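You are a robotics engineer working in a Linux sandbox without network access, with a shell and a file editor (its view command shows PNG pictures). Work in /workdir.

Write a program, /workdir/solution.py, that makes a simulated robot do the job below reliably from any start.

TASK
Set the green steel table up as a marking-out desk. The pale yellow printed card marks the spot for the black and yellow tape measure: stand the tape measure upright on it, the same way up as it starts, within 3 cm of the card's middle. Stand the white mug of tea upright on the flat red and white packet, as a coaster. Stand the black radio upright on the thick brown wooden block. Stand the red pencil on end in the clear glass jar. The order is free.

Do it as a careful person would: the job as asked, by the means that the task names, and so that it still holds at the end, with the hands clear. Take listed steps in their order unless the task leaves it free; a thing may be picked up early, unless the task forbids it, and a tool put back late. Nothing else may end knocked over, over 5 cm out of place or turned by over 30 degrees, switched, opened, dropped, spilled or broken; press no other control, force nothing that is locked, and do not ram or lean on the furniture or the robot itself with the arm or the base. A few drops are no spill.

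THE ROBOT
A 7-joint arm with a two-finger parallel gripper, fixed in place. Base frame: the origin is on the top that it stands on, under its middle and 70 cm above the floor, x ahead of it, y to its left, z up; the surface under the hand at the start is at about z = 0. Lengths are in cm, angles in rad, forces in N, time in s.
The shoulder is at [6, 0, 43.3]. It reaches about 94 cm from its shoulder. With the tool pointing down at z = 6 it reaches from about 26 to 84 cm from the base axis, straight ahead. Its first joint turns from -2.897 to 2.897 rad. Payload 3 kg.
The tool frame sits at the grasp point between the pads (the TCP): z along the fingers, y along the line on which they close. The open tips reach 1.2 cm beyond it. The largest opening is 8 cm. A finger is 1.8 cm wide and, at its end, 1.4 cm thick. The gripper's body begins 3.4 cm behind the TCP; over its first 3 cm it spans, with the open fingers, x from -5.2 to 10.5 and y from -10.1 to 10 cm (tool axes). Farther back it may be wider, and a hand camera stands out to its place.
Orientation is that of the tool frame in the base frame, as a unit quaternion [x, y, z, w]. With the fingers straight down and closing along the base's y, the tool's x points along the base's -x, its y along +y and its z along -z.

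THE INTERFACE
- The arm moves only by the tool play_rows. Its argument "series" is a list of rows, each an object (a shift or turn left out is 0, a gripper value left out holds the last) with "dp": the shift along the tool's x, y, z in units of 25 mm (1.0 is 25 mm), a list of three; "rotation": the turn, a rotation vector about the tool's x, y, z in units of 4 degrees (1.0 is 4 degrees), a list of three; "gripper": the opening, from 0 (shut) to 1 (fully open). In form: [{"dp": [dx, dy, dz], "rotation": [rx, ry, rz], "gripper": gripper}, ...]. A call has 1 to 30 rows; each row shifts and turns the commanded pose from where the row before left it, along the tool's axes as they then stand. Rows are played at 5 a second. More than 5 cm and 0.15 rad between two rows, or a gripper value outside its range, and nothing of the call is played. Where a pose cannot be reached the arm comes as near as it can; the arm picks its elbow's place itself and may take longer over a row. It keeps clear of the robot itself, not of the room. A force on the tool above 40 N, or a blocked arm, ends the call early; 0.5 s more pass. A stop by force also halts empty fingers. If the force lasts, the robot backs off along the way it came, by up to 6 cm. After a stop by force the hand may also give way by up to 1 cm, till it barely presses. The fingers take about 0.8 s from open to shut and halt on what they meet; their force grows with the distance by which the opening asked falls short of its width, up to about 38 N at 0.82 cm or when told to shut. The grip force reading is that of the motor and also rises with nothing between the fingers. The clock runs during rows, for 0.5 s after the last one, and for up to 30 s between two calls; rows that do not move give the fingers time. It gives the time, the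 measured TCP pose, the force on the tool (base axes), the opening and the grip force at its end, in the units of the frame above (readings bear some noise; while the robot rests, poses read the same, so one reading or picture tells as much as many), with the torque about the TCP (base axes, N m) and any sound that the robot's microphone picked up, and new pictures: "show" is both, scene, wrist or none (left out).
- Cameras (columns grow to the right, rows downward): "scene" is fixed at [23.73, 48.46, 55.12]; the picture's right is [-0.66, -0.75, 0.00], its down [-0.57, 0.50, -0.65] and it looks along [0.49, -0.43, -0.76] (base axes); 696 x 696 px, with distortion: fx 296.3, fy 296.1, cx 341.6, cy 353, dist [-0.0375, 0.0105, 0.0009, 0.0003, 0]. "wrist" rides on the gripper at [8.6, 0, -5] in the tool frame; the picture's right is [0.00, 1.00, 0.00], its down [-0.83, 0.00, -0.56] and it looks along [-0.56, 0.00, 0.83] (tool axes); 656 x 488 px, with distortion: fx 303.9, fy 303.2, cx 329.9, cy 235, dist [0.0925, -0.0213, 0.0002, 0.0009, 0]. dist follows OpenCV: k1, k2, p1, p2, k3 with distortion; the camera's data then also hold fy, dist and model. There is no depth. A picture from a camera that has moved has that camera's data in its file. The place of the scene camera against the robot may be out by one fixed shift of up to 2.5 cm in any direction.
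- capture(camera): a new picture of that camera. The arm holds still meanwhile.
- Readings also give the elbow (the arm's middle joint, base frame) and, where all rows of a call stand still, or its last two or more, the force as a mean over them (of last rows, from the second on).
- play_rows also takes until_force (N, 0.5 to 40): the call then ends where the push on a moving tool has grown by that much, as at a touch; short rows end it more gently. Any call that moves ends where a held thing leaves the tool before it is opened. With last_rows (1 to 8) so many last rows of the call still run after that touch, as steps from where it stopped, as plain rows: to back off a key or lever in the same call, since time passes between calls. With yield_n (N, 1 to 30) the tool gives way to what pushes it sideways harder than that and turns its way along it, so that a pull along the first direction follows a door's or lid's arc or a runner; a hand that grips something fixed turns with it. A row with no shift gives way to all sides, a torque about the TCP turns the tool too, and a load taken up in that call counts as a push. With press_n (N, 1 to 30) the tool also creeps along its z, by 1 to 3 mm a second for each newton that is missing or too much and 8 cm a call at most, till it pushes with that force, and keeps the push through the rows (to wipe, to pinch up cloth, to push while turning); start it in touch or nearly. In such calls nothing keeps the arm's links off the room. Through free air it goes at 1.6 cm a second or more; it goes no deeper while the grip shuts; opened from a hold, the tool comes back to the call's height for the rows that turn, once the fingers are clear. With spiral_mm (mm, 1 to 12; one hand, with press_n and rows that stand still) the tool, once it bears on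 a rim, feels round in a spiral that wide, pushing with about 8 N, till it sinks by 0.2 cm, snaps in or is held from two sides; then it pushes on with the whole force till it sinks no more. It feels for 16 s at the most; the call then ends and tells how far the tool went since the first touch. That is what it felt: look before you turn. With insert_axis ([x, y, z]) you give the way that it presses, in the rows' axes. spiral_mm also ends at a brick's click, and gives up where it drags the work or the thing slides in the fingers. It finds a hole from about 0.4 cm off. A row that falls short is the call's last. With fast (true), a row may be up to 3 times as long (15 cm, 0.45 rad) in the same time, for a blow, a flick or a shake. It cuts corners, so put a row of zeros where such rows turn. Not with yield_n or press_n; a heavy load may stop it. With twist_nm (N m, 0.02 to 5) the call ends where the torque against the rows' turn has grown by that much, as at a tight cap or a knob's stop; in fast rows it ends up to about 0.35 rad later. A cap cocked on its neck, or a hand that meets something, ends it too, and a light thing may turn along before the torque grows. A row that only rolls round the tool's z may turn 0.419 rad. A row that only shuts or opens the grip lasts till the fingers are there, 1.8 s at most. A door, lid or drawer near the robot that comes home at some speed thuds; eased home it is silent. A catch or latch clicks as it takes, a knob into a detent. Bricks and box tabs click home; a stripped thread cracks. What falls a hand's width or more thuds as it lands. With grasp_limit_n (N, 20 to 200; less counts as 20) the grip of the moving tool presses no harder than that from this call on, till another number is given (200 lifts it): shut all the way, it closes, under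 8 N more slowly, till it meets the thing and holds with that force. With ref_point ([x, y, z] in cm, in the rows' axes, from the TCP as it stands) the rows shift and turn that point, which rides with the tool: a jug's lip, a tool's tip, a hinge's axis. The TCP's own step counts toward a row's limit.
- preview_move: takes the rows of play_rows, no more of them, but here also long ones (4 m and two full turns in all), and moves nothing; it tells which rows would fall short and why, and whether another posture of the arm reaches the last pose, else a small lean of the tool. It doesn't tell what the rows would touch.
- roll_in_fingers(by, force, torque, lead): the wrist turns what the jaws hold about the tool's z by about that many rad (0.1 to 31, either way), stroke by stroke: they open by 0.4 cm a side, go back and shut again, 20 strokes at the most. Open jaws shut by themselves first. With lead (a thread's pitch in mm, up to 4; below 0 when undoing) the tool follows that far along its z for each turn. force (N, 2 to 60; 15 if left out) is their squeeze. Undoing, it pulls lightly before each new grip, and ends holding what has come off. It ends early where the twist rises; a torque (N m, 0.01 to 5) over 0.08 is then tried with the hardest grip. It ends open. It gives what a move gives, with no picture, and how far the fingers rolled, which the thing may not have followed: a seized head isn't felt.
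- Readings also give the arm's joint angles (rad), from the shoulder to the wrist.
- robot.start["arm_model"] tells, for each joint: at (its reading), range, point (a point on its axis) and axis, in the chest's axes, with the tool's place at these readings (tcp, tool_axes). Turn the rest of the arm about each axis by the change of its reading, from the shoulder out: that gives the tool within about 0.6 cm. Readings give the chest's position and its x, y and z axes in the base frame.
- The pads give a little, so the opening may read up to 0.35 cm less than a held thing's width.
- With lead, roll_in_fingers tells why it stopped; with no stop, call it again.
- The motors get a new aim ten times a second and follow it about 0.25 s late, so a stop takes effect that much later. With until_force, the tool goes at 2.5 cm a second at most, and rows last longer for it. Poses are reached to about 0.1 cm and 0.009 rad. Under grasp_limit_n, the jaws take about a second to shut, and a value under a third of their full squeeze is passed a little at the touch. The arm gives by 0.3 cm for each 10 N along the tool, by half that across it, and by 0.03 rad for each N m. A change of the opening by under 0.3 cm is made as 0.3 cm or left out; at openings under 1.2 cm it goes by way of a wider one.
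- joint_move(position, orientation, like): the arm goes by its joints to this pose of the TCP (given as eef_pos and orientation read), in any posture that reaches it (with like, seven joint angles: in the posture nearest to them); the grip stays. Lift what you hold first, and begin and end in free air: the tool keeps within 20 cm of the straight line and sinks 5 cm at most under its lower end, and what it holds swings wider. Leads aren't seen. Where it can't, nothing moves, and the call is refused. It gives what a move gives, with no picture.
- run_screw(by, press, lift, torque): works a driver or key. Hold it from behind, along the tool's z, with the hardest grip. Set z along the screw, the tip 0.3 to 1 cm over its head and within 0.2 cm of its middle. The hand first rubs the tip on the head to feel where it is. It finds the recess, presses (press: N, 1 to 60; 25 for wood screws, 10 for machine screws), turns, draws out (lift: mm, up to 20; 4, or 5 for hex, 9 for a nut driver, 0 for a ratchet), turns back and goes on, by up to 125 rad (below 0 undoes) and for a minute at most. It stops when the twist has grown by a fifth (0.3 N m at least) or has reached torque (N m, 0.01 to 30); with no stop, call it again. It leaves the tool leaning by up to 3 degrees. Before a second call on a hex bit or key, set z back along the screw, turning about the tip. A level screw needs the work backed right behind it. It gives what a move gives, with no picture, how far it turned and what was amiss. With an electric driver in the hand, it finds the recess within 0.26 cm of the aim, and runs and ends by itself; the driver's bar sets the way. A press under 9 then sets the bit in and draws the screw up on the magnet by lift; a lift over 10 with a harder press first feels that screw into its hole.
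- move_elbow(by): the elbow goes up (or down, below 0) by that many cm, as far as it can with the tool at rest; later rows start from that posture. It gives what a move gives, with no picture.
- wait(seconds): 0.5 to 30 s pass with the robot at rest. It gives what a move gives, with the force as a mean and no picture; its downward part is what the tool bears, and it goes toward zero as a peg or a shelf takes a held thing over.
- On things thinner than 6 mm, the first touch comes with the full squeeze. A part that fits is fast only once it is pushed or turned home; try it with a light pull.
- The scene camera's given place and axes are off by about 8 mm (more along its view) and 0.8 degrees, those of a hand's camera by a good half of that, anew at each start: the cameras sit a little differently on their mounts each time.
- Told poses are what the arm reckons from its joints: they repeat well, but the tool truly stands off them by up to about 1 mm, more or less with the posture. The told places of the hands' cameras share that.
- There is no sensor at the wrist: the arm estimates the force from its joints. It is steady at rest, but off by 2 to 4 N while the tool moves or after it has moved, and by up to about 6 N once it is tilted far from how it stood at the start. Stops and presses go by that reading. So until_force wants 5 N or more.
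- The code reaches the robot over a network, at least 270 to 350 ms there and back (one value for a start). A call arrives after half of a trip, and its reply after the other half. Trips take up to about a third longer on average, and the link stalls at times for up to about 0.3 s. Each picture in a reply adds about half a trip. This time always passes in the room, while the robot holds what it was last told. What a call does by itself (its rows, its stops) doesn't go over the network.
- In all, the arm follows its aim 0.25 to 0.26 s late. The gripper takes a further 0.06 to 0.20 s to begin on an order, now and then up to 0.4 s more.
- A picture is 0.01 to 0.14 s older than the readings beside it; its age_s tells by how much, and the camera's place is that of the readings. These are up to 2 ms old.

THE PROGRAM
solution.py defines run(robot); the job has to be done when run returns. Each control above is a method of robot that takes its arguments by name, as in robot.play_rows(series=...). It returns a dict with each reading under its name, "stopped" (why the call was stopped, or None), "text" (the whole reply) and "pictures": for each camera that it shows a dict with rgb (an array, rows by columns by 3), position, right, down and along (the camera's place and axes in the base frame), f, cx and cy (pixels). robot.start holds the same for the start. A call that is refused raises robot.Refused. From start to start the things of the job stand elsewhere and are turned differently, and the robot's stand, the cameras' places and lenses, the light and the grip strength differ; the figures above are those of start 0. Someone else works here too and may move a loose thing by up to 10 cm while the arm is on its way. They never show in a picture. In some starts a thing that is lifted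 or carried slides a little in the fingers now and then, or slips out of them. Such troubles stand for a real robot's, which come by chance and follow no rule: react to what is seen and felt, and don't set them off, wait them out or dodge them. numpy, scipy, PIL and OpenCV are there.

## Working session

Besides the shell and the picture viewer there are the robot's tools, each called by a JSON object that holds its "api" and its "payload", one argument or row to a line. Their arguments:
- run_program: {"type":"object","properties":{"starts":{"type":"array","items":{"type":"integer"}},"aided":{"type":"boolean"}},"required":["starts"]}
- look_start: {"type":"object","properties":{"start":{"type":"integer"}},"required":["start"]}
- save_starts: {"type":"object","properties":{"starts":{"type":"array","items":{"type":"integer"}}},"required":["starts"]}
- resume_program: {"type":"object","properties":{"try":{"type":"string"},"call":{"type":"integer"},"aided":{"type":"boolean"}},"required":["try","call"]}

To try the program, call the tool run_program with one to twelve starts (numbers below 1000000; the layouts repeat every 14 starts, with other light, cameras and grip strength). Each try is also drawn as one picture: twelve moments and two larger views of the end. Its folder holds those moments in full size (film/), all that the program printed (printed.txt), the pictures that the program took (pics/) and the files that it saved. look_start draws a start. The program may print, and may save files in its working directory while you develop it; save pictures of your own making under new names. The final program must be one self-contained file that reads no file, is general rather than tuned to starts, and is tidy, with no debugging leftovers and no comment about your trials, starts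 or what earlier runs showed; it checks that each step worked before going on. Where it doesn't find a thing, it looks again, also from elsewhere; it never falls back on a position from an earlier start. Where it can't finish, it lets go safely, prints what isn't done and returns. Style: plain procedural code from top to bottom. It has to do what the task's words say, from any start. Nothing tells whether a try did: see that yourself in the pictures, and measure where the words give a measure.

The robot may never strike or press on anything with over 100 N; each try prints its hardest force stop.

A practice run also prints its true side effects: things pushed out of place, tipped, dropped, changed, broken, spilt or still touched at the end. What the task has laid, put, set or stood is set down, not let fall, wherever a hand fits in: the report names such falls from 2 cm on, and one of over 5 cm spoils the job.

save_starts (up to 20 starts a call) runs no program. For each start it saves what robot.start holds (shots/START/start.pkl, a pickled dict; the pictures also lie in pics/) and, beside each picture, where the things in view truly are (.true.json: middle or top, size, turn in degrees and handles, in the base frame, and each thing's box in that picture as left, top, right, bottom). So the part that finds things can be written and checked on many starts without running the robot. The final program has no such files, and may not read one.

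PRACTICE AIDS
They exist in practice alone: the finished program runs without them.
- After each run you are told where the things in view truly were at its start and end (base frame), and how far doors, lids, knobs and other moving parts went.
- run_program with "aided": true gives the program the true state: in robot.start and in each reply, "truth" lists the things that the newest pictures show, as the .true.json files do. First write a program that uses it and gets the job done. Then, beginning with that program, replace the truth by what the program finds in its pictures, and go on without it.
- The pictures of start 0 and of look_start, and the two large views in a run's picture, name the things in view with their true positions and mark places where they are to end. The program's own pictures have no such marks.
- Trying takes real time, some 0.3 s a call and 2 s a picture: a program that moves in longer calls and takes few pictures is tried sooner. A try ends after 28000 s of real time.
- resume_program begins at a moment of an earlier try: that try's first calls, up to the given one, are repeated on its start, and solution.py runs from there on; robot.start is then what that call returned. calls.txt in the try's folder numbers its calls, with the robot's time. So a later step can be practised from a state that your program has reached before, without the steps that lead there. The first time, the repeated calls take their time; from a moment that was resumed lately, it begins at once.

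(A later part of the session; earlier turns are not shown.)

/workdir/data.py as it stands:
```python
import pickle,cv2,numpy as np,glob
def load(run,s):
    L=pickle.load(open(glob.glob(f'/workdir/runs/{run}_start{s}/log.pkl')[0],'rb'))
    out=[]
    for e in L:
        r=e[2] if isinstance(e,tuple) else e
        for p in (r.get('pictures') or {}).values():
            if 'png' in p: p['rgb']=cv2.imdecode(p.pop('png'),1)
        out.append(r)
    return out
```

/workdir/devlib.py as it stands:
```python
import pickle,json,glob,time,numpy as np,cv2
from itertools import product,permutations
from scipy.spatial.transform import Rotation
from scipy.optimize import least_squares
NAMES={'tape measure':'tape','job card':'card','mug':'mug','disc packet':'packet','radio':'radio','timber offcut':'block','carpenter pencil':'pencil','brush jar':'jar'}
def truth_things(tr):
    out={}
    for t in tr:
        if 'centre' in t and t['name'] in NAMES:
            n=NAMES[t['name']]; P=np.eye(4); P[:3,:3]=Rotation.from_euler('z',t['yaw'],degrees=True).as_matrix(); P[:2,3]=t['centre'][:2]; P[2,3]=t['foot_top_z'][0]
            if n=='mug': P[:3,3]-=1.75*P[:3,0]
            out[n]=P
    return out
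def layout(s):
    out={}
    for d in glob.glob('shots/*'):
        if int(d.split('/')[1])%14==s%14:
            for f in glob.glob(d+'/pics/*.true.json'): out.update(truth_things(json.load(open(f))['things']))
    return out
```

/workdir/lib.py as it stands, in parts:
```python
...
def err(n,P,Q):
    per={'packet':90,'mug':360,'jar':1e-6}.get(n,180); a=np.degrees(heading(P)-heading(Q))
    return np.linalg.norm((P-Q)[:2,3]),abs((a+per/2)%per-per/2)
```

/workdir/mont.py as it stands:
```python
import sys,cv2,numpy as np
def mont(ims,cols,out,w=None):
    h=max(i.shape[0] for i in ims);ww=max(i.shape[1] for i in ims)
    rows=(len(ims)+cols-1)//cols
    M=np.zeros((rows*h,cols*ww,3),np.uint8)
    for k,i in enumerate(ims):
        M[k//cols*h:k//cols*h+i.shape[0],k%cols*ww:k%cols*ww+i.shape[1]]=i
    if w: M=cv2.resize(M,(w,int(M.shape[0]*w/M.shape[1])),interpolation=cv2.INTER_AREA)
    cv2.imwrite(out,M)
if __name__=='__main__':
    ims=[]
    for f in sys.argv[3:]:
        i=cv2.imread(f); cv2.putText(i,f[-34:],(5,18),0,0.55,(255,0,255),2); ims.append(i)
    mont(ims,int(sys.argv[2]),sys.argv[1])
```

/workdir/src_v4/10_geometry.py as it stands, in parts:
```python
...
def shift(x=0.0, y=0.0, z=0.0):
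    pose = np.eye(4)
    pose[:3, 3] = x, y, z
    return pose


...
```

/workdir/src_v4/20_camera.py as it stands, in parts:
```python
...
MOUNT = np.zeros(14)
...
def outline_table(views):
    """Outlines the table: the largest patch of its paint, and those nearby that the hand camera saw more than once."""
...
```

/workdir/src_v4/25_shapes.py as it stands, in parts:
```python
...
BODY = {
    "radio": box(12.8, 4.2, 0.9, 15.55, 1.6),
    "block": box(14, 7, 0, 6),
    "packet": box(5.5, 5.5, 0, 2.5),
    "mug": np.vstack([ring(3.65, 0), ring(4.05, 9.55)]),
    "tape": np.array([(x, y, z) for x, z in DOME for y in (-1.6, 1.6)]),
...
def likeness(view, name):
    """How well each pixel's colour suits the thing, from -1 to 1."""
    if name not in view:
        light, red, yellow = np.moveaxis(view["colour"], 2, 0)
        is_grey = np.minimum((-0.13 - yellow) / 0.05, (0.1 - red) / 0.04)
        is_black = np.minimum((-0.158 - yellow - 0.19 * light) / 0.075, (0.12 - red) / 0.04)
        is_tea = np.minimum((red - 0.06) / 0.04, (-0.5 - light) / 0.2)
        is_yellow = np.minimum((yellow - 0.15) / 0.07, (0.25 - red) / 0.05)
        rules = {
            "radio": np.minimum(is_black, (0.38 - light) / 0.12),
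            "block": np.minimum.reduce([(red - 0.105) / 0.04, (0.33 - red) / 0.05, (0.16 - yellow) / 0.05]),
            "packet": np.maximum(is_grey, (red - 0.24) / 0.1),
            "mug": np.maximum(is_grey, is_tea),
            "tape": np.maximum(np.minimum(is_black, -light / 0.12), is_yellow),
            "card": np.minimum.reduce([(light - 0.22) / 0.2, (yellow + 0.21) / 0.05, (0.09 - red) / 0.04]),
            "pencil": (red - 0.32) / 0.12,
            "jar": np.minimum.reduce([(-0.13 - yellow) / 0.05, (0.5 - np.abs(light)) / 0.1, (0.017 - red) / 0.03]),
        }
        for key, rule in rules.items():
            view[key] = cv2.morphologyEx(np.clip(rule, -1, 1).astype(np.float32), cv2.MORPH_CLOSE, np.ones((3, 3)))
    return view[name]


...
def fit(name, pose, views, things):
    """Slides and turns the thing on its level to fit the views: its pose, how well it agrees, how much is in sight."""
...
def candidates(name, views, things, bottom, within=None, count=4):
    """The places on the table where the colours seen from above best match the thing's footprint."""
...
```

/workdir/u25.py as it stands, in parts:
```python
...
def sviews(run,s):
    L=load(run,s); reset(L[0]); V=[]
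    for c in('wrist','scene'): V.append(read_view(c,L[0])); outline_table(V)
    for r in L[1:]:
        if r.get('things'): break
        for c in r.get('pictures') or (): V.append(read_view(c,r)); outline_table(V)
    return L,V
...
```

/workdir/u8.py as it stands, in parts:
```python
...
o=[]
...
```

```bash
cd /workdir && cat lib.py u7.py u25.py u41.py u44.py u52.py u57.py src/dev_log.py; ls runs | wc -l
```

```text
# loads the parts into one namespace (dev)
import time,pickle,os,sys,glob,json
from data import load
from devlib import truth_things,layout,NAMES
from mont import mont
for _f in sorted(glob.glob('/workdir/src/[0-8]*.py')): exec(compile(open(_f).read(),_f,'exec'))
def reset(start):
    load_arm(start); TABLE['outline']=np.array(start['eef_pos'][:2])+ring(18,0,8)[:,:2]
    MOUNT[:]=0; TABLE.update(wrist=np.array([4.8,.07,.3,1.]),scene=np.array([4.8,.07,.3,1.]))
def show(view,table=(4.8,.0,.25)):
    c=view['colour']+np.float32(table)
    M=np.linalg.inv(np.float32([[1 / 3, 1, 0.5], [1 / 3, -1, 0.5], [1 / 3, 0, -1]]))
    return np.ascontiguousarray(np.clip(np.exp(c@M)-8,0,255).astype(np.uint8)[...,::-1])
RUNS=(1,2,3,5,6,7,8,9,10,11,12,13)

def survey_views(L):
    R=[r for r in L if r.get('pictures')]; V=[]
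    for k,r in enumerate(R[:5]):
        for cam in ('wrist','scene') if k in (0,1,4) else ('wrist',):
            V.append(read_view(cam,r)); outline_table(V)
    return R,V
np.set_printoptions(suppress=True,linewidth=220,precision=2)
def dataset(s):
    D=pickle.load(open(f'/workdir/ds/{s}.pkl','rb')); MOUNT[:12]=D[0]['mount']; TABLE['outline']=D[-1]['outline']
    for d in D: d['view']['colour']=d['view']['colour'].astype(np.float32)
    return D
def draw(view,T,im=None,col=(255,0,255),k=1):
    im=show(view) if im is None else im
    P=projection(view)
    if k!=1: im=cv2.resize(im,None,fx=k,fy=k,interpolation=cv2.INTER_CUBIC)
    for n,pose in T.items():
        for pts in [BODY[n]]+([PARTS[n]] if n in PARTS else []):
            px,d=project(P,apply(pose,pts))
            if (d>1).all(): cv2.polylines(im,[cv2.convexHull(np.round(((px+.5)*k-.5)*8).astype(np.int32))],True,col,1,cv2.LINE_AA,3)
    return im
def err(n,P,Q):
    per={'packet':90,'mug':360,'jar':1e-6}.get(n,180); a=np.degrees(heading(P)-heading(Q))
    return np.linalg.norm((P-Q)[:2,3]),abs((a+per/2)%per-per/2)
from lib import *
def views_of(run,s):
    L=load(run,s); reset(L[0]); M,T,TH=pickle.load(open(f'runs/{run}_start{s}/state.pkl','rb')); MOUNT[:]=np.r_[M['wrist'],M['scene'],0,0] if isinstance(M,dict) else M; TABLE.update(T)
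    return L,TH
def crop(v,n,P,label,size=110,things={}):
    px,dep=project(projection(v),apply(P,np.vstack([BODY[n],PARTS.get(n,BODY[n])])))
    c=(px.max(0)+px.min(0))/2; h=max(np.ptp(px,axis=0).max()*.75,25); px=px[:len(BODY[n])]
    if dep.min()<2 or not(0<c[0]<v['free'].shape[1] and 0<c[1]<v['free'].shape[0]): return None
    A=np.float32([[size/h,0,size-c[0]*size/h],[0,size/h,size-c[1]*size/h]])
    a=cv2.warpAffine(show(v)//np.where(v['free']>0,1,2).astype(np.uint8)[...,None],A,(2*size,2*size),flags=cv2.INTER_CUBIC)
    b=cv2.cvtColor(cv2.warpAffine(((likeness(v,n)+1)*127).astype(np.uint8),A,(2*size,2*size)),cv2.COLOR_GRAY2BGR)
    cv2.polylines(b,[cv2.convexHull((px@A[:,:2].T+A[:,2]).astype(np.int32))],True,(255,0,255))
    cv2.putText(b,label,(3,14),0,.5,(0,255,0)); return np.vstack([a,b])
if __name__=='__main__':
  o=[]
  for s,J in ((3,shift(55.6,35.3)),(5,shift(38.5,54.9))):
    L,TH=views_of('007',s); oo=[]
    for r in L:
        for cam in r.get('pictures') or ():
            v=read_view(cam,r); T=r.get('things') or {}; P,q,sight=fit('jar',J,[v],T)
            if sight>.5 and q<.55: oo.append(crop(v,'jar',J,'%d #%d %s q%.2f'%(s,r.get('n',0),cam[0],q)))
    oo=[x for x in oo if x is not None]; print(s,len(oo)); o+=oo[::max(1,len(oo)//8)][:8]
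  mont(o,8,'v/a.png')
from lib import *
def sviews(run,s):
    L=load(run,s); reset(L[0]); V=[]
    for c in('wrist','scene'): V.append(read_view(c,L[0])); outline_table(V)
    for r in L[1:]:
        if r.get('things'): break
        for c in r.get('pictures') or (): V.append(read_view(c,r)); outline_table(V)
    return L,V
def errs(V,s):
    T=layout(s%14); e=[]
    for n in T:
        P,q,si=fit(n,T[n],V,T)
        if si>.5: e.append((P-T[n])[:2,3])
    d=np.linalg.norm(e,axis=1); return 'med %.2f max %.2f'%(np.median(d),d.max())
def mt(): return (MOUNT*np.repeat([1,57.3,1,57.3,1000],(3,3,3,3,2))).round(2)
if __name__=='__main__':
  L,V=sviews('012',116); print(len(V))
  print(errs(V,116))
  for k in range(3):
    F=[blotches(v) for v in V]
    for i,j in combinations(range(len(V)),2):
        m=match_blotches(F[i],F[j],18 if k==0 else 8)
        if len(m): d=m[:,1]-m[:,0]; print('   ',i,j,V[i]['camera'][0],V[j]['camera'][0],len(m),np.median(d,0),d.std(0))
    calibrate(V); print(mt(),errs(V,116))
  mont([show(v) for v in V],4,'v/a.png')
from u25 import *
import re
runs=[re.search(r'(\d+)_start(\d+)',f).groups() for f in sorted(glob.glob('runs/01[1-4]_start*/dev.txt')+glob.glob('runs/007_start*/dev.txt'))]
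out={}
for run,s in runs[int(sys.argv[1])::2]:
    s=int(s); L,V=sviews(run,s); M,T0,_=pickle.load(open(f'runs/{run}_start{s}/state.pkl','rb'))
    MOUNT[:]=np.r_[M['wrist'],M['scene'],0,0] if isinstance(M,dict) else M
    outline_table(V); T=layout(s%14); o=TABLE['outline'].copy()
    THINGS.clear(); SURE.clear(); FACING.clear()
    res=[n for n in BODY if not locate(n,V)]
    bad=[(n,np.round(err(n,THINGS[n],T[n]),1)) for n in THINGS if n in T and (err(n,THINGS[n],T[n])[0]>.8 or err(n,THINGS[n],T[n])[1]>8)]
    m=min(cv2.pointPolygonTest(o.astype(np.float32),[float(x) for x in P[:2,3]],True) for P in T.values())
    print(s,s%14,'area old %.0f new %.0f margin %.1f'%(cv2.contourArea(T0['outline'].astype(np.float32)),cv2.contourArea(o.astype(np.float32)),m),res,bad,flush=True)
    out[s]=(T0['outline'],o)
pickle.dump(out,open('v/o%s.pkl'%sys.argv[1],'wb'))
from u25 import *
import re
runs=[re.search(r'(\d+)_start(\d+)',f).groups() for f in sorted(glob.glob('runs/01[1-4]_start*/dev.txt')+glob.glob('runs/007_start*/dev.txt'))]
for run,s in runs[int(sys.argv[1])::2]:
    s=int(s); L,V=sviews(run,s); M,T0,_=pickle.load(open(f'runs/{run}_start{s}/state.pkl','rb'))
    MOUNT[:]=np.r_[M['wrist'],M['scene'],0,0] if isinstance(M,dict) else M
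    outline_table(V); T=layout(s%14); known={}; o=[]
    for n in BODY:
        if n not in T: o.append('   -        '); continue
        fits=[fit(n,p,V,known) for p in candidates(n,V,known,0.0)]
        right=[k for k,f in enumerate(fits) if err(n,f[0],T[n])[0]<1.5]
        wrong=max([f[1] for k,f in enumerate(fits) if err(n,f[0],T[n])[0]>3]+[0])
        o.append('%s %.2f/%.2f '%(right[0] if right else 'X',fit(n,T[n],V,known)[1],wrong)); known[n]=T[n]
    print('%3d %2d'%(s,s%14),*o,flush=True)
from u25 import *
from u7 import crop
ims=[]
for run,s,n,P in (('020',155,'jar',shift(35,-13.2)),('020',155,'jar',shift(13.3,-17.2)),('020',157,'card',None),('020',161,'card',None)):
    L,V=sviews(run,s); M,T0,_=pickle.load(open(f'runs/{run}_start{s}/state.pkl','rb')); MOUNT[:]=M
    T=layout(s%14); T.pop(n,0) if P is not None else 0; P=T[n] if P is None else P; o=[]; print(s,TABLE['wrist'],TABLE['scene'],fit(n,P,V,T)[1:],[(p[:2,3],np.round(fit(n,p,V,T)[1:],2)) for p in candidates(n,V,T,0.)])
    for v in V:
        _,q,si=fit(n,P,[v],T)
        if si>.3:
            px,_=project(projection(v),apply(P,lattice(np.linspace(-5.5,5.5,12),(-3.1,3.1),(0.1,)) if n=='card' else ring(2,.3)))
            c=np.median(v['colour'][np.clip(px[:,1].astype(int),0,v['free'].shape[0]-1),np.clip(px[:,0].astype(int),0,v['free'].shape[1]-1)],0)
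            print('  ',v['camera'],'%.2f'%q,c); o.append(crop(v,n,P,'%d %s q%.2f'%(s,v['camera'][0],q),70))
    o=[x for x in o if x is not None]
    ims+=(o+[o[-1]*0]*8)[:7]
mont(ims,14,'v/a.png')
from u53 import *
import re
VAR={'old':lambda l,r,y:[(-0.13-y)/.05,(.5-abs(l))/.1,(.017-r)/.03],
 'a':lambda l,r,y:[(-0.125-y-.1*l)/.05,(.42-abs(l+.06))/.1,(.017-r)/.03],
 'b':lambda l,r,y:[(-0.125-y-.1*l)/.04,(.42-abs(l+.06))/.1,(-.0-r)/.03],
 'c':lambda l,r,y:[(-0.13-y-.15*l)/.04,(.42-abs(l+.06))/.1,(.01-r)/.03],
 'd':lambda l,r,y:[(-0.12-y-.08*l)/.04,(.42-abs(l+.06))/.1,(.01-r)/.03],
 'e':lambda l,r,y:[(-0.13-y-.08*l)/.04,(.45-abs(l+.05))/.1,(.01-r)/.03]}
def setr(v,k):
    likeness(v,'jar'); v['jar']=cv2.morphologyEx(np.clip(np.minimum.reduce(VAR[k](*np.moveaxis(v['colour'],2,0))),-1,1).astype(np.float32),cv2.MORPH_CLOSE,np.ones((3,3)))
def test(V,P,T,tag):
    row=[]
    for k in VAR:
        for v in V: setr(v,k)
        Q,q,si=fit('jar',P,V,T); row.append((q,si,np.linalg.norm((Q-P)[:2,3])))
    if row[0][1]>.5: R.append((tag,row))
R=[]
for s in SH[int(sys.argv[1])::2]:
    st,V=shot(s)
    for v in V: T=POSES[s,v['camera']]; test([v],T['jar'],T,'shot')
runs=[re.search(r'(\d+)_start(\d+)',f).groups() for f in sorted(glob.glob('runs/01[2349]_start*/dev.txt')+glob.glob('runs/020_start*/dev.txt'))]
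for run,s in runs[int(sys.argv[1])::2]:
    s=int(s)
    if s in (133,135): continue
    L,TH=views_of(run,s); J=LAY[s%14]['jar']
    for r in L:
        T=r.get('things') or {}
        if 'pencil' in T and T['pencil'][2,3]>4 and abs(T['pencil'][2,0])>.7 and r['finger_gap']>2: break
        if 'wrist' in (r.get('pictures') or ()): test([read_view('wrist',r)],J,T or LAY[s%14],'far' if r['eef_pos'][2]>30 else 'near')
pickle.dump(R,open('v/j%s.pkl'%sys.argv[1],'wb'))
import pickle as _pk, time as _time, builtins as _b, traceback as _tb
_out=open('dev.txt','w')
def dprint(*a):
    _b.print(*a,file=_out,flush=True)
class _Log:
    def __init__(s, robot):
        s.r=robot; s.Refused=robot.Refused; s.start=robot.start; s.log=[('start',{},dict(robot.start))]; s.n=0
    def __getattr__(s,name):
        def call(**kw):
            s.n+=1
            try: r=getattr(s.r,name)(**kw)
            except s.Refused as e:
                dprint('   #%d'%s.n,name,'REFUSED',str(e)[:200]); raise
            c=dict(r)
            if c.get('pictures'): c['pictures']={k:dict({a:b for a,b in p.items() if a!='rgb'},png=cv2.imencode('.png',p['rgb'])[1]) for k,p in c['pictures'].items()}
            c['things']=dict(THINGS); c['n']=s.n
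            s.log.append((name,kw,c))
            if 'eef_pos' in r:
                extra=[l for l in r['text'].split('\n') if l.split(':')[0] not in('t','eef_pos','orientation','contact_force','torque','finger_gap','grip_force','joint angles','elbow','chest position','chest axes','mean force',"joints allow a turn about the tool's z of")]
                dprint('   #%d'%s.n,name[:5],len(kw.get('series',[])),kw.get('show',''),'t%.0f'%r['t'],r['eef_pos'],'F',r['contact_force'],'gap',r['finger_gap'],'q',np.round(r['joint angles'],1).tolist(),*( [r['stopped'].split('; the comm')[0]] if r['stopped'] else []),*[e[:160] for e in extra if not r['stopped'] or r['stopped'] not in e])
            elif name=='preview_move' and 'every row' not in r['text']: dprint('   #%d'%s.n,name,r['text'][:300])
            return r
        return call
def _p(P): return '(%.1f %.1f %.1f y%.0f)'%(*P[:3,3],np.degrees(heading(P)))
def _trace(fname,fmt):
    f=globals()[fname]
    def g(*a,**k):
        r=f(*a,**k); t=fmt(r,*a,**k)
        if t: dprint(t)
        return r
    globals()[fname]=g
_track=track
def track(name,views,closely=True):
    old=THINGS.get(name); was=name in SURE
    f=fit(name,old,views,THINGS)[1:] if old is not None and not is_standing(name) else (0,0)
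    _track(name,views,closely)
    if name in THINGS and (closely or was and name not in SURE or old is not THINGS[name]): dprint('  track%s %s %s q%.2f s%.2f %s'%('' if closely else '(side)',name,'sure' if name in SURE else 'UNSURE',*f,_p(THINGS[name])))
_trace('locate',lambda r,name,*a: '  LOCATE %s %s %s'%(name,r,_p(THINGS[name]) if r else '') if r or len(a)<2 else None)
_trace('choose_plan',lambda p,*a: 'PLAN '+('NONE of %d'%len(a[1]) if p is None else '%s->%s c%.1f g%s ax%s lift%.0f place%s'%(p['name'],p['target'],p['cost'],p['grasp'][:3,3].round(1),p['grasp'][:3,2].round(2),p['lift'],_p(p['place']))))
_trace('pick_up',lambda r,robot,p,s: 'PICK %s %s'%(p['name'],r))
_trace('carry',lambda r,robot,p,t: 'CARRY %s->%s %s dz %.2f'%(p['name'],p['target'],r,NOW['tool'][2,3]-p['place'][2,3]))
_trace('has_slid',lambda r,*a: 'SLID' if r else None)
_trace('plan_anew',lambda p,*a: 'ANEW '+('none' if not p else '%s len%.0f'%(p['target'],p['length'])))
_trace('still_held',lambda r,robot,p: None if r else 'LOST '+p['name'])
_trace('calibrate',lambda r,v: 'MOUNT %d %s'%(len(v),(MOUNT*np.repeat([1,57.3,1,57.3,1000],(3,3,3,3,2))).round(2).tolist()))
_trace('do_job',lambda r,robot,name,tries: 'JOB %s try %d in_place %s cpu %.0f'%(name,tries,in_place(name),_time.process_time()))
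_run=run
def run(robot):
    L=_Log(robot)
    try: _run(L)
    except Exception: dprint(_tb.format_exc()); raise
    finally: _pk.dump(L.log,open('log.pkl','wb')); _pk.dump((MOUNT,TABLE,THINGS),open('state.pkl','wb'))
84
```

```bash
cd /workdir && cat u46.py u47.py u48.py u53.py u54.py; OMP_NUM_THREADS=1 python3 u52.py 2>&1 | cut -c1-400
```

```text
from u25 import *
import re
runs=[re.search(r'(\d+)_start(\d+)',f).groups() for f in sorted(glob.glob('runs/01[1-4]_start*/dev.txt')+glob.glob('runs/007_start*/dev.txt'))]
def setrule(V,lim,w):
    for v in V:
        likeness(v,'card'); light,red,yellow=np.moveaxis(v['colour'],2,0)
        r=np.minimum.reduce([(light - 0.22) / 0.2, (yellow + lim) / w, (0.09 - red) / 0.04])
        v['card']=cv2.morphologyEx(np.clip(r,-1,1).astype(np.float32),cv2.MORPH_CLOSE,np.ones((3,3)))
for run,s in runs[int(sys.argv[1])::2]:
    s=int(s); L,V=sviews(run,s); M,T0,_=pickle.load(open(f'runs/{run}_start{s}/state.pkl','rb'))
    MOUNT[:]=np.r_[M['wrist'],M['scene'],0,0] if isinstance(M,dict) else M
    outline_table(V); T=layout(s%14); known={k:T[k] for k in ('radio','block','packet','mug','tape')}; o=[]; n='card'
    for lim,w in ((.15,.03),(.19,.05),(.22,.05),(.3,.05)):
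        setrule(V,lim,w)
        fits=[fit(n,p,V,known) for p in candidates(n,V,known,0.0)]
        right=[k for k,f in enumerate(fits) if err(n,f[0],T[n])[0]<1.5]
        wrong=max([f[1] for k,f in enumerate(fits) if err(n,f[0],T[n])[0]>3]+[0])
        single=[f[1] for f in (fit(n,T[n],[v],known) for v in V) if f[2]>.55]
        o.append('%s %.2f(%.2f)/%.2f  '%(right[0] if right else 'X',fit(n,T[n],V,known)[1],min(single),wrong))
    print('%3d %2d'%(s,s%14),*o,flush=True)
from u7 import *
import re
runs=[re.search(r'(\d+)_start(\d+)',f).groups() for f in sorted(glob.glob('runs/01[2-4]_start*/dev.txt'))]
for run,s in runs[int(sys.argv[1])::2]:
    s=int(s); L,TH=views_of(run,s); T=layout(s%14); o=[];jumps=[]; n=0
    for r in L:
        if r.get('pictures') and 'card' in (r.get('things') or {}):
            V=[read_view(c,r) for c in r['pictures']]; THINGS.clear(); THINGS.update(r['things']); THINGS['card']=T['card']; SURE.clear()
            P,q,si=fit('card',T['card'],V,THINGS); n+=1
            if si>.25 and q<.7: o.append('#%d q%.2f s%.1f%s'%(r['n'],q,si,'T' if in_place('tape') else ''))
            track('card',V)
            if err('card',THINGS['card'],T['card'])[0]>.8: jumps.append((r['n'],round(err('card',THINGS['card'],T['card'])[0],1)))
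    print(s,n,*o,'JUMPS',jumps,flush=True)
# best false card per single look, with the true card hidden from the search
from u7 import *
import re
runs=[re.search(r'(\d+)_start(\d+)',f).groups() for f in sorted(glob.glob('runs/01[2-4]_start*/dev.txt'))]
ims=[]
for run,s in runs[int(sys.argv[1])::2]:
    s=int(s)
    if s in (133,135): continue
    L,TH=views_of(run,s); T=layout(s%14); o=[]
    for r in L:
        if r.get('pictures') and 'card' in (r.get('things') or {}):
            V=[read_view(c,r) for c in r['pictures']]; TT=dict(r['things'],card=T['card'])
            for p in candidates('card',V,TT,0.0,30.):
                P,q,si=fit('card',p,V,TT)
                if not on_timber(p) and err('card',P,T['card'])[0]>3 and q>1.0 and si>.55:
                    o.append('#%d q%.2f s%.2f'%(r['n'],q,si)); ims.append(crop(V[-1],'card',P,'%d q%.2f s%.2f'%(s,q,si),70))
    print(s,*o,flush=True)
pickle.dump([i for i in ims if i is not None],open('v/i%s.pkl'%sys.argv[1],'wb'))
# colour rules on many start pictures
from u7 import *
LAY={k:layout(k) for k in range(14)}
JAR={1:(35,-13.2),2:(64.7,45.9),3:(55.6,35.3),6:(61.3,39.2),11:(39,-23)}
for k,p in JAR.items(): LAY[k].setdefault('jar',shift(*p))
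def shot(s):
    st=pickle.load(open(f'shots/{s}/start.pkl','rb')); reset(st); V=[]
    for c in('wrist','scene'): V.append(read_view(c,st)); outline_table(V)
    V=[read_view(c,st) for c in ('wrist','scene')]
    return st,V
SH=sorted(int(d) for d in os.listdir('shots'))
POSES={}
for f in glob.glob('v/poses*.pkl'): POSES.update(pickle.load(open(f,'rb')))
if __name__=='__main__':
  R=[]
  for s in SH[int(sys.argv[1])::2]:
    st,V=shot(s); T=LAY[s%14]
    for v in V:
        row=dict(s=s,cam=v['camera'],table=TABLE[v['camera']].copy(),area=cv2.contourArea(TABLE['outline'].astype(np.float32)))
        T=LAY[s%14]
        if (s,v['camera']) not in POSES:
            best=None
            for d in ([(0,0)] if v['camera']=='wrist' else list(product((0,-2.2,2.2),repeat=2))):
                TT={n:shift(*d)@T[n] for n in T}
                for k in range(2): F={n:fit(n,TT[n],[v],TT) for n in TT}; TT={n:F[n][0] for n in TT}
                sc=sum(f[1] for f in F.values() if f[2]>.6)
                if best is None or sc>best[0]: best=(sc,TT)
                if min([f[1] for f in F.values() if f[2]>.6]+[1])>.7: break
            POSES[s,v['camera']]=best[1]
        T=POSES[s,v['camera']]
        for n in T:
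            P,q,si=fit(n,T[n],[v],T)
            if si>.6: row[n]=(q,si,P)
        R.append(row)
  pickle.dump(R,open('v/r%s.pkl'%sys.argv[1],'wb'))
  pickle.dump(POSES,open('v/poses%s.pkl'%sys.argv[1],'wb'))
from lib import *
R=pickle.load(open('v/r0.pkl','rb'))+pickle.load(open('v/r1.pkl','rb'))
for c in ('wrist','scene'):
    t=np.array([r['table'] for r in R if r['cam']==c]); print(c,[np.percentile(t[:,k],(0,3,50,97,100)).round(2).tolist() for k in range(3)])
    for n in BODY:
        q=sorted((round(float(r[n][0]),2),r['s']) for r in R if r['cam']==c and n in r)
        if q: print('  ',n,len(q),'med',q[len(q)//2][0],q[:6])
155 [    4.92     0.08     0.35 10871.93] [   4.87    0.1     0.39 6293.22] (np.float64(0.9290600299194768), 6.515625) [(array([ 35. , -13.5]), array([0.93, 6.52])), (array([ -7. , -81.5]), array([0.49, 1.  ])), (array([ 13. , -17.5]), array([0.94, 1.62])), (array([-11.5, -81.5]), array([0.35, 1.  ]))]
   wrist 0.48 [-0.2  -0.06 -0.15]
   scene 1.07 [-0.19 -0.06 -0.16]
   wrist 0.89 [-0.11 -0.05 -0.15]
   wrist 1.18 [-0.15 -0.04 -0.15]
   wrist 0.63 [-0.16 -0.04 -0.15]
   scene 1.13 [-0.14 -0.06 -0.17]
   wrist 1.20 [-0.25 -0.06 -0.16]
155 [    4.92     0.08     0.35 10871.93] [   4.87    0.1     0.39 6293.22] (np.float64(0.9424021851439819), 1.625) [(array([ 35. , -13.5]), array([0.93, 6.52])), (array([ -7. , -81.5]), array([0.49, 1.  ])), (array([ 13. , -17.5]), array([0.94, 1.62])), (array([-11.5, -81.5]), array([0.35, 1.  ]))]
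   scene 0.87 [ 0.34  0.   -0.17]
   wrist 1.10 [ 0.41 -0.   -0.19]
   scene 0.87 [ 0.42  0.   -0.19]
157 [    5.16     0.08     0.36 14379.69] [    4.62     0.06     0.35 10133.3 ] (np.float64(0.44907096252111317), 9.5) [(array([112.5,  -3.5]), array([0.46, 5.23])), (array([73., 67.]), array([0.27, 5.02])), (array([23.5, 29.5]), array([0., 0.])), (array([109.5,  -6.5]), array([0.41, 5.73]))]
   wrist 0.08 [ 0.53 -0.08 -0.35]
   scene 1.30 [ 0.63  0.01 -0.07]
   scene 1.30 [ 0.63  0.01 -0.08]
   wrist 0.01 [ 0.39 -0.08 -0.37]
   wrist 0.01 [ 0.41 -0.08 -0.37]
   wrist 0.01 [ 0.4  -0.08 -0.36]
   wrist 0.03 [ 0.39 -0.08 -0.35]
   wrist 0.08 [ 0.41 -0.08 -0.35]
   wrist 0.10 [ 0.3  -0.08 -0.35]
   scene 1.30 [ 0.63  0.01 -0.08]
161 [    4.98     0.05     0.29 13290.33] [   4.91    0.04    0.29 5226.61] (np.float64(1.1262675772161315), 8.0) [(array([ 61.5, -15.5]), array([1.13, 8.  ])), (array([46. , 26.5]), array([0.56, 7.09])), (array([-11. ,  81.5]), array([0.9 , 2.59])), (array([-3. , 73.5]), array([0.82, 2.83]))]
   wrist 0.68 [ 0.57 -0.03 -0.23]
   scene 1.30 [ 0.6  -0.03 -0.16]
   scene 1.30 [ 0.63 -0.03 -0.17]
   wrist 0.97 [ 0.54 -0.04 -0.21]
   wrist 1.23 [ 0.56 -0.04 -0.19]
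   wrist 1.13 [ 0.56 -0.04 -0.2 ]
   wrist 1.29 [ 0.57 -0.04 -0.16]
   scene 1.30 [ 0.63 -0.04 -0.18]
```

View /workdir/v/a.png

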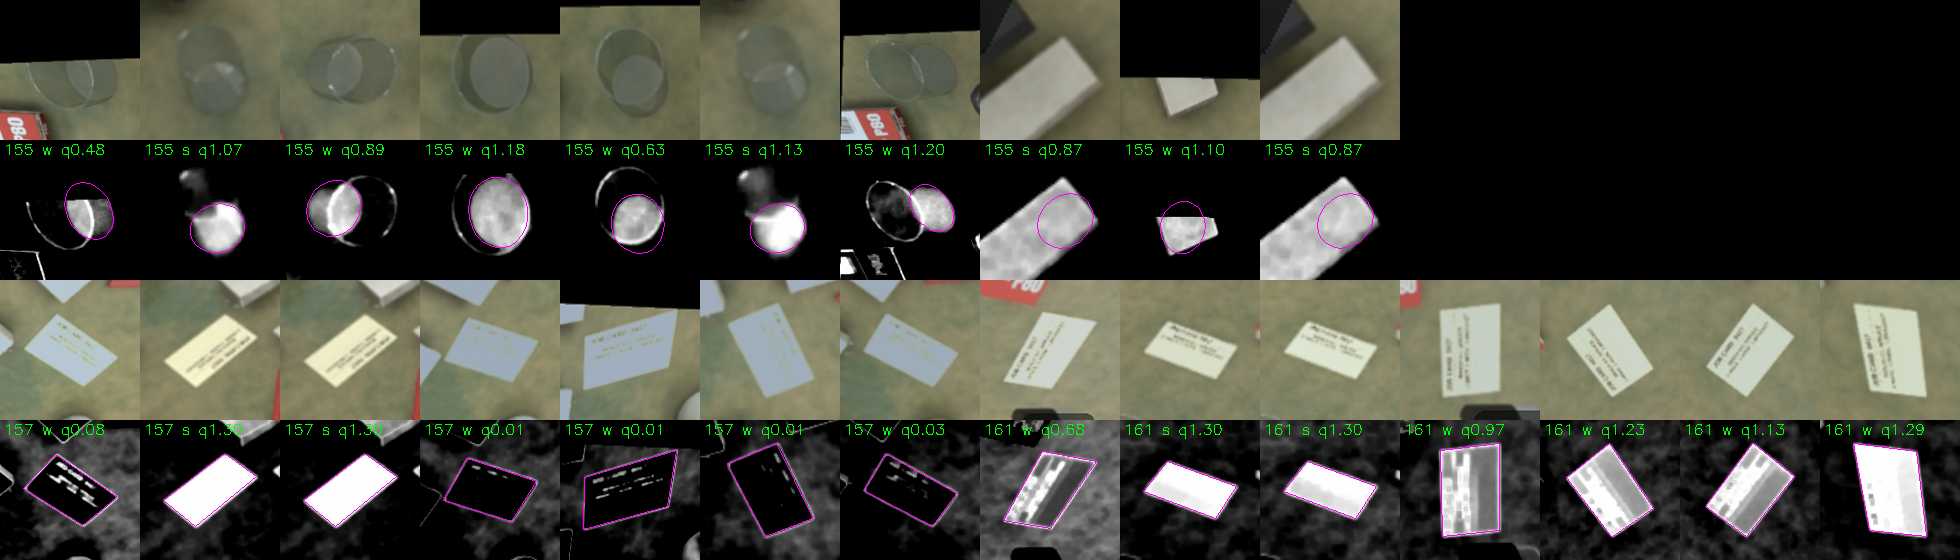

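```bash
cd /workdir && cat > u59.py <<'E'
from lib import *
L=load('020',157); R=[r for r in L if r.get('pictures') and 'wrist' in r['pictures']]
print(len(R))
ims=[np.ascontiguousarray(r['pictures']['wrist']['rgb'][...,::-1]) for r in R[:6]+R[len(R)//2::6][:6]]
for i in ims: print(i.reshape(-1,3).max(0), (i.min(2)>=254).mean().round(3), np.median(i.reshape(-1,3),0))
mont([cv2.resize(i,None,fx=.7,fy=.7) for i in ims],4,'v/a.png')
E
OMP_NUM_THREADS=1 python3 u59.py; python3 rep.py 020 157 | cut -c1-1500
```

```text
54
[255 255 255] 0.061 [132. 183. 204.]
[255 255 255] 0.048 [217. 240. 246.]
[255 255 255] 0.228 [163. 209. 234.]
[255 255 255] 0.193 [213. 253. 254.]
[255 255 255] 0.11 [139. 192. 209.]
[255 255 255] 0.1 [148. 201. 229.]
[255 255 255] 0.111 [167. 217. 231.]
[255 255 255] 0.076 [133. 176. 192.]
[255 255 255] 0.073 [135. 187. 203.]
[255 255 255] 0.149 [135. 183. 197.]
[255 255 255] 0.284 [234. 254. 254.]
157 : {LOCATE card False} {LOCATE card False} {LOCATE card False} {LOCATE card False} {LOCATE card False} {LOCATE card False} {LOCATE card False} {LOCATE card False} {LOCATE card False} {LOCATE card False} {LOCATE card False} {LOCATE card False} {LOCATE card False} {track(side) block UNSURE q0.23 s0.84 (39.4 57.7 0.0 y166)} {LOCATE card False} {LOCATE card False} {LOCATE card False} {LOCATE card False} {LOCATE card False} {LOCATE card False} {LOCATE card False} {LOCATE card False} {LOCATE card False} {LOCATE card False} {LOCATE card False} {LOCATE card False} {LOCATE card False} {LOCATE card False} {LOCATE card False} {LOCATE card False} {LOCATE card False} {LOCATE card False} {track(side) block UNSURE q0.19 s0.91 (39.4 57.7 0.0 y166)} {track(side) jar sure q0.65 s1.00 (55.2 35.5 0.0 y0)} {LOCATE card False} {LOCATE card False} {LOCATE card False} {LOCATE card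 False} {LOCATE card False} {LOCATE card False} {LOCATE card False} {LOCATE card False} {LOCATE card False} {LOCATE card False} pencil->jar c3.6 dz-0.03 OK | mug->packet c1.8 dz0.30 OK | radio->block c4.6 dz-0.07 OK |
```

View /workdir/v/a.png

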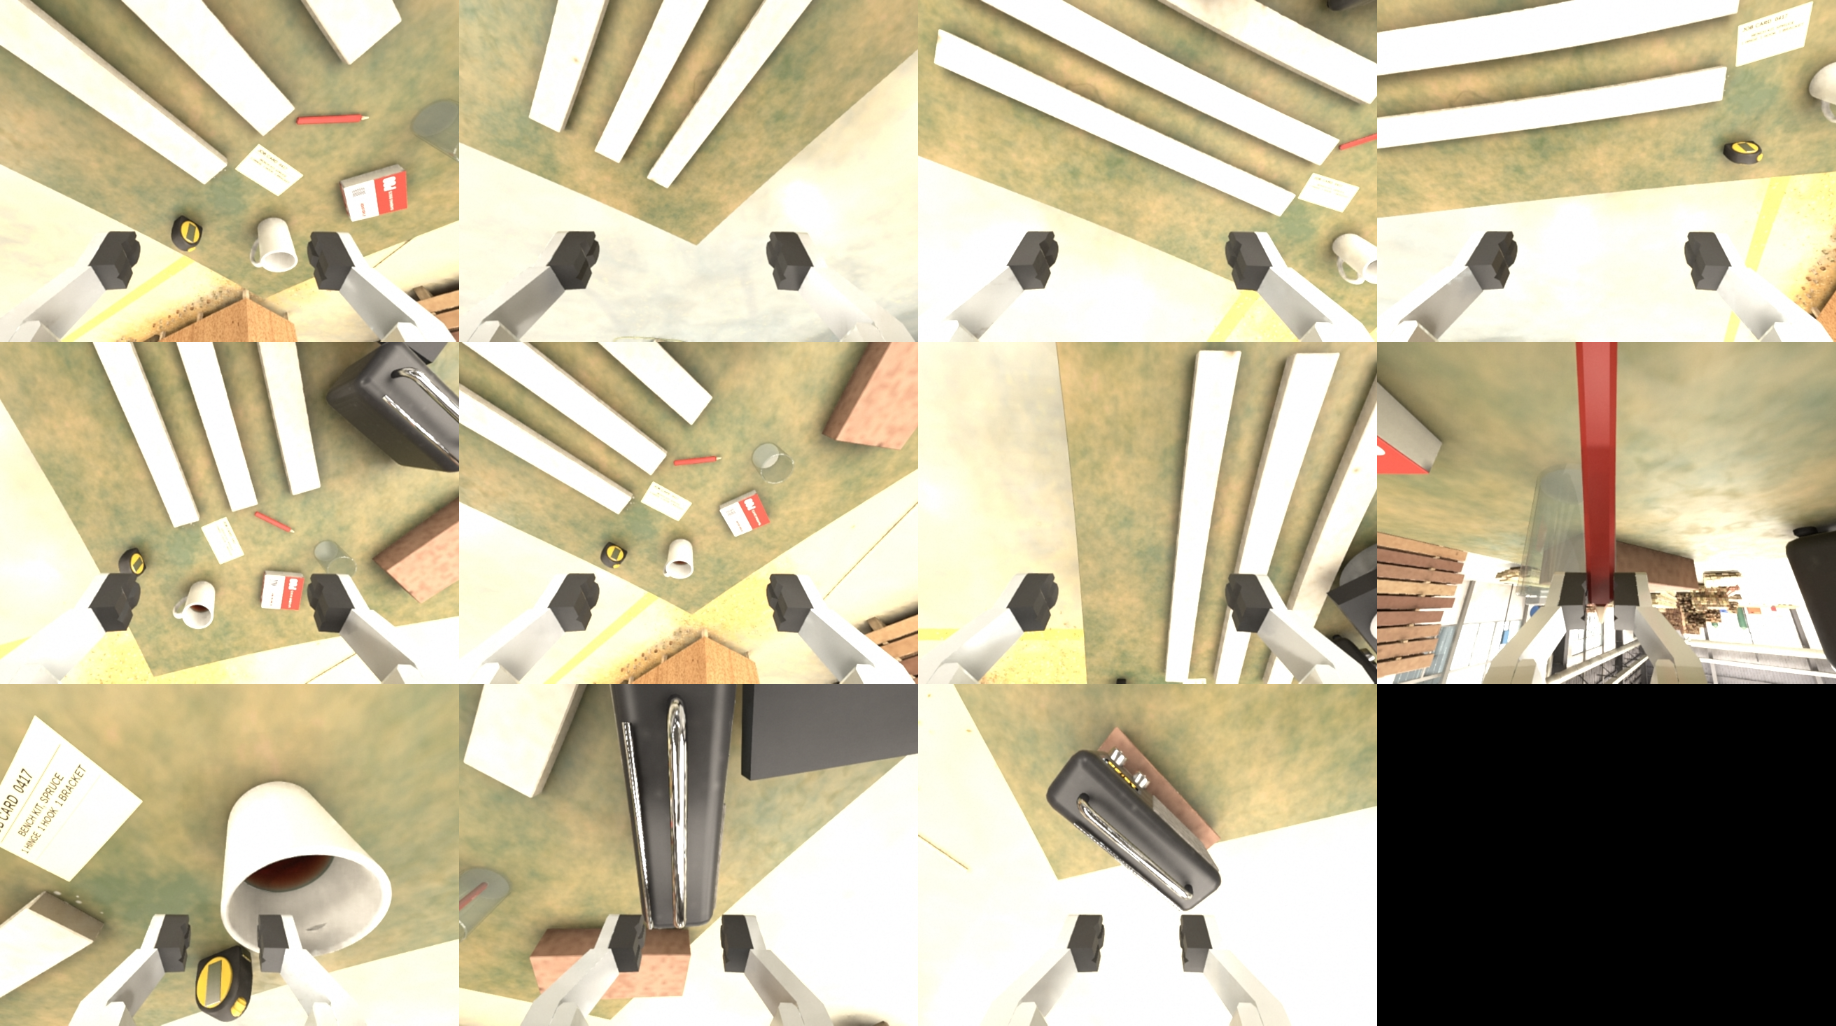

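```bash
cd /workdir && cp -r src src_v5 && python3 - <<'E'
import re
def sub(f,a,b):
    s=open(f).read(); assert s.count(a)==1,(f,a,s.count(a)); open(f,'w').write(s.replace(a,b))
sub('src/20_camera.py',"""[1 / 3, 0, -1]])
""","""[1 / 3, 0, -1]])
    # What is burnt out to white is lighter than the picture can tell.
    colour[..., 0] += 2.5 * np.maximum(colour[..., 0] - 5.45, 0)
""")
sub('src/25_shapes.py',""""card": np.minimum.reduce([(light - 0.22) / 0.2, (yellow + 0.21) / 0.05, (0.09 - red) / 0.04]),""",""""card": np.minimum((light - 0.24) / 0.18, (0.09 - red) / 0.04),""")
sub('src/25_shapes.py',""""jar": np.minimum.reduce([(-0.13 - yellow) / 0.05, (0.5 - np.abs(light)) / 0.1, (0.017 - red) / 0.03]),""",""""jar": np.minimum.reduce([(-0.13 - yellow - 0.08 * light) / 0.04, (0.45 - np.abs(light + 0.05)) / 0.1,
                                      (0.01 - red) / 0.03]),""")
E
cat > u60.py <<'E'
from u25 import *
import re
JAR={1:(35,-13.2),2:(64.7,45.9),3:(55.6,35.3),6:(61.3,39.2),11:(39,-23)}
runs=[re.search(r'(\d+)_start(\d+)',f).groups() for p in ('007','01[1-49]','02?') for f in sorted(glob.glob('runs/%s_start*/dev.txt'%p))]
R=[]
for run,s in runs[int(sys.argv[1])::2]:
    s=int(s); L,V=sviews(run,s); M,T0,_=pickle.load(open(f'runs/{run}_start{s}/state.pkl','rb'))
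    MOUNT[:]=np.r_[M['wrist'],M['scene'],0,0] if isinstance(M,dict) else M
    V=V[:12]; outline_table(V); T=layout(s%14); known={}; o=[]
    if s%14 in JAR: T.setdefault('jar',shift(*JAR[s%14]))
    for n in BODY:
        if n not in T: o.append('   -        '); continue
        fits=[fit(n,p,V,known) for p in candidates(n,V,known,0.0)]
        right=[f for f in fits if err(n,f[0],T[n])[0]<1.5]
        wrong=[f for f in fits if err(n,f[0],T[n])[0]>3 and f[2]>.55]
        t=fit(n,T[n],V,known); known[n]=T[n]
        R.append((s,n,bool(right),t[1],t[2],[(f[1],f[2],f[0][:2,3]) for f in wrong]))
pickle.dump(R,open('v/t%s.pkl'%sys.argv[1],'wb'))
E
cat > u61.py <<'E'
from lib import *
R=pickle.load(open('v/t0.pkl','rb'))+pickle.load(open('v/t1.pkl','rb'))
for n in BODY:
    r=[x for x in R if x[1]==n]
    print(n,len(r),'missed',[x[0] for x in r if not x[2]],'lowest',[(x[0],round(float(x[3]),2),round(x[4],1)) for x in sorted(r,key=lambda x:x[3])[:5]],'least sight',round(min(x[4] for x in r),1))
    w=sorted([(round(float(f[0]),2),round(f[1],1),x[0],f[2].round().tolist(),round(float(x[3]),2)) for x in r for f in x[5]],reverse=True)
    print('    false',w[:7])
for n in BODY: print(n,[round(float(np.hypot(T[n][0,3]-6,T[n][1,3]))) for T in map(layout,range(14)) if n in T])
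E
export OMP_NUM_THREADS=1; time (python3 u60.py 0 & python3 u60.py 1; wait); python3 u61.py
```

```text
radio 57 missed [] lowest [(5, 0.71, 3.9), (104, 0.77, 6.7), (117, 0.78, 3.8), (140, 0.79, 6.2), (154, 0.79, 6.3)] least sight 3.2
    false [(0.56, 5.9, 153, [32.0, -6.0], 0.92), (0.56, 5.7, 8, [37.0, 10.0], 0.9), (0.55, 4.0, 111, [32.0, -6.0], 0.89), (0.53, 5.1, 153, [28.0, -6.0], 0.92), (0.52, 6.4, 136, [40.0, 1.0], 0.92), (0.52, 3.4, 151, [30.0, 6.0], 0.96), (0.52, 2.6, 124, [25.0, 9.0], 0.88)]
block 57 missed [] lowest [(157, 0.9, 6.7), (126, 0.95, 5.9), (140, 0.95, 6.3), (164, 0.96, 6.6), (5, 0.96, 4.6)] least sight 4.5
    false [(0.59, 6.5, 128, [48.0, 63.0], 1.0), (0.58, 7.3, 114, [48.0, 57.0], 1.0), (0.57, 5.7, 145, [50.0, 75.0], 0.99), (0.56, 6.6, 154, [89.0, 17.0], 0.96), (0.55, 7.0, 129, [43.0, 57.0], 0.99), (0.55, 6.7, 115, [43.0, 57.0], 1.0), (0.55, 6.4, 3, [43.0, 57.0], 1.0)]
packet 57 missed [] lowest [(159, 0.91, 8.8), (126, 0.93, 8.1), (104, 0.93, 8.5), (149, 0.93, 7.2), (113, 0.93, 7.8)] least sight 5.9
    false [(0.38, 5.3, 135, [65.0, -65.0], 0.97), (0.36, 6.0, 107, [65.0, -65.0], 0.98), (0.35, 6.0, 121, [66.0, -65.0], 0.99), (0.34, 6.6, 151, [69.0, -57.0], 0.97), (0.32, 1.7, 161, [-20.0, 64.0], 0.99), (0.32, 1.6, 119, [-19.0, 63.0], 0.96), (0.31, 7.4, 2, [91.0, 3.0], 0.98)]
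mug 57 missed [] lowest [(159, 0.73, 6.9), (126, 0.77, 6.2), (131, 0.78, 5.2), (5, 0.79, 4.8), (145, 0.8, 6.7)] least sight 4.5
    false [(0.56, 1.2, 157, [-1.0, -50.0], 0.93), (0.54, 1.4, 146, [1.0, -48.0], 0.96), (0.53, 1.6, 2, [3.0, -47.0], 0.81), (0.5, 1.2, 115, [-1.0, -50.0], 0.89), (0.46, 1.5, 161, [-19.0, 65.0], 0.87), (0.46, 1.5, 157, [2.0, -47.0], 0.93), (0.45, 3.9, 159, [-15.0, 41.0], 0.73)]
tape 57 missed [] lowest [(156, 0.74, 4.6), (158, 0.75, 6.0), (125, 0.76, 7.5), (163, 0.77, 7.0), (118, 0.8, 7.0)] least sight 1.7
    false [(0.51, 2.5, 146, [39.0, 23.0], 0.81), (0.47, 2.8, 2, [34.0, 17.0], 0.89), (0.45, 1.5, 109, [75.0, -83.0], 0.9), (0.43, 3.0, 164, [97.0, -73.0], 0.93), (0.42, 3.3, 108, [85.0, -80.0], 0.9), (0.41, 5.0, 151, [97.0, -69.0], 0.81), (0.39, 6.8, 104, [107.0, 31.0], 0.86)]
card 57 missed [] lowest [(121, 1.27, 6.8), (151, 1.27, 5.6), (123, 1.27, 6.4), (156, 1.27, 7.7), (109, 1.27, 6.2)] least sight 5.3
    false [(1.05, 1.0, 146, [-13.0, -39.0], 1.3), (1.05, 1.0, 118, [-13.0, -38.0], 1.3), (1.05, 1.0, 114, [-11.0, -37.0], 1.29), (1.03, 2.7, 146, [10.0, -62.0], 1.3), (1.01, 1.2, 115, [-4.0, -53.0], 1.29), (1.0, 2.5, 115, [7.0, -65.0], 1.29), (0.99, 1.2, 157, [-4.0, -53.0], 1.29)]
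pencil 57 missed [] lowest [(126, 0.95, 7.6), (109, 0.96, 7.5), (123, 0.97, 8.0), (144, 0.98, 8.7), (131, 0.98, 6.9)] least sight 4.0
    false [(0.71, 5.8, 151, [52.0, -22.0], 1.0), (0.69, 6.6, 126, [52.0, 17.0], 0.95), (0.67, 6.7, 109, [52.0, -22.0], 0.96), (0.67, 6.4, 123, [52.0, -22.0], 0.97), (0.66, 6.3, 117, [23.0, 45.0], 0.99), (0.62, 7.0, 116, [39.0, -23.0], 1.0), (0.6, 9.0, 104, [66.0, 25.0], 1.0)]
jar 57 missed [] lowest [(123, 0.92, 8.0), (118, 0.95, 6.9), (113, 0.95, 8.0), (115, 1.0, 7.3), (127, 1.0, 8.0)] least sight 6.4
    false [(0.93, 0.7, 118, [78.0, -10.0], 0.95), (0.71, 1.0, 158, [53.0, -59.0], 1.12), (0.63, 1.6, 4, [53.0, -60.0], 1.19), (0.6, 0.9, 163, [48.0, -60.0], 1.1), (0.59, 1.4, 130, [53.0, -60.0], 1.22), (0.54, 0.7, 8, [43.0, -47.0], 1.16), (0.49, 1.6, 124, [-6.0, -82.0], 1.13)]
radio [73, 32, 34, 29, 38, 76, 41, 63, 35, 35, 38, 30, 25, 30]
block [82, 57, 73, 67, 68, 85, 67, 83, 64, 65, 72, 59, 62, 66]
packet [52, 47, 80, 73, 68, 53, 82, 46, 82, 83, 72, 62, 60, 72]
mug [42, 81, 82, 80, 93, 26, 87, 49, 68, 85, 82, 82, 72, 86]
tape [33, 70, 84, 79, 76, 44, 71, 28, 60, 72, 53, 56, 65, 74]
card [35, 60, 69, 62, 58, 37, 69, 57, 52, 67, 76, 54, 43, 66]
pencil [47, 35, 66, 52, 39, 48, 63, 50, 67, 58, 51, 48, 43, 70]
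jar [63, 32, 75, 61, 54, 64, 68, 57, 53, 52, 62, 40, 67, 46]
real	1m44.944s
user	3m21.739s
sys	0m2.905s
```

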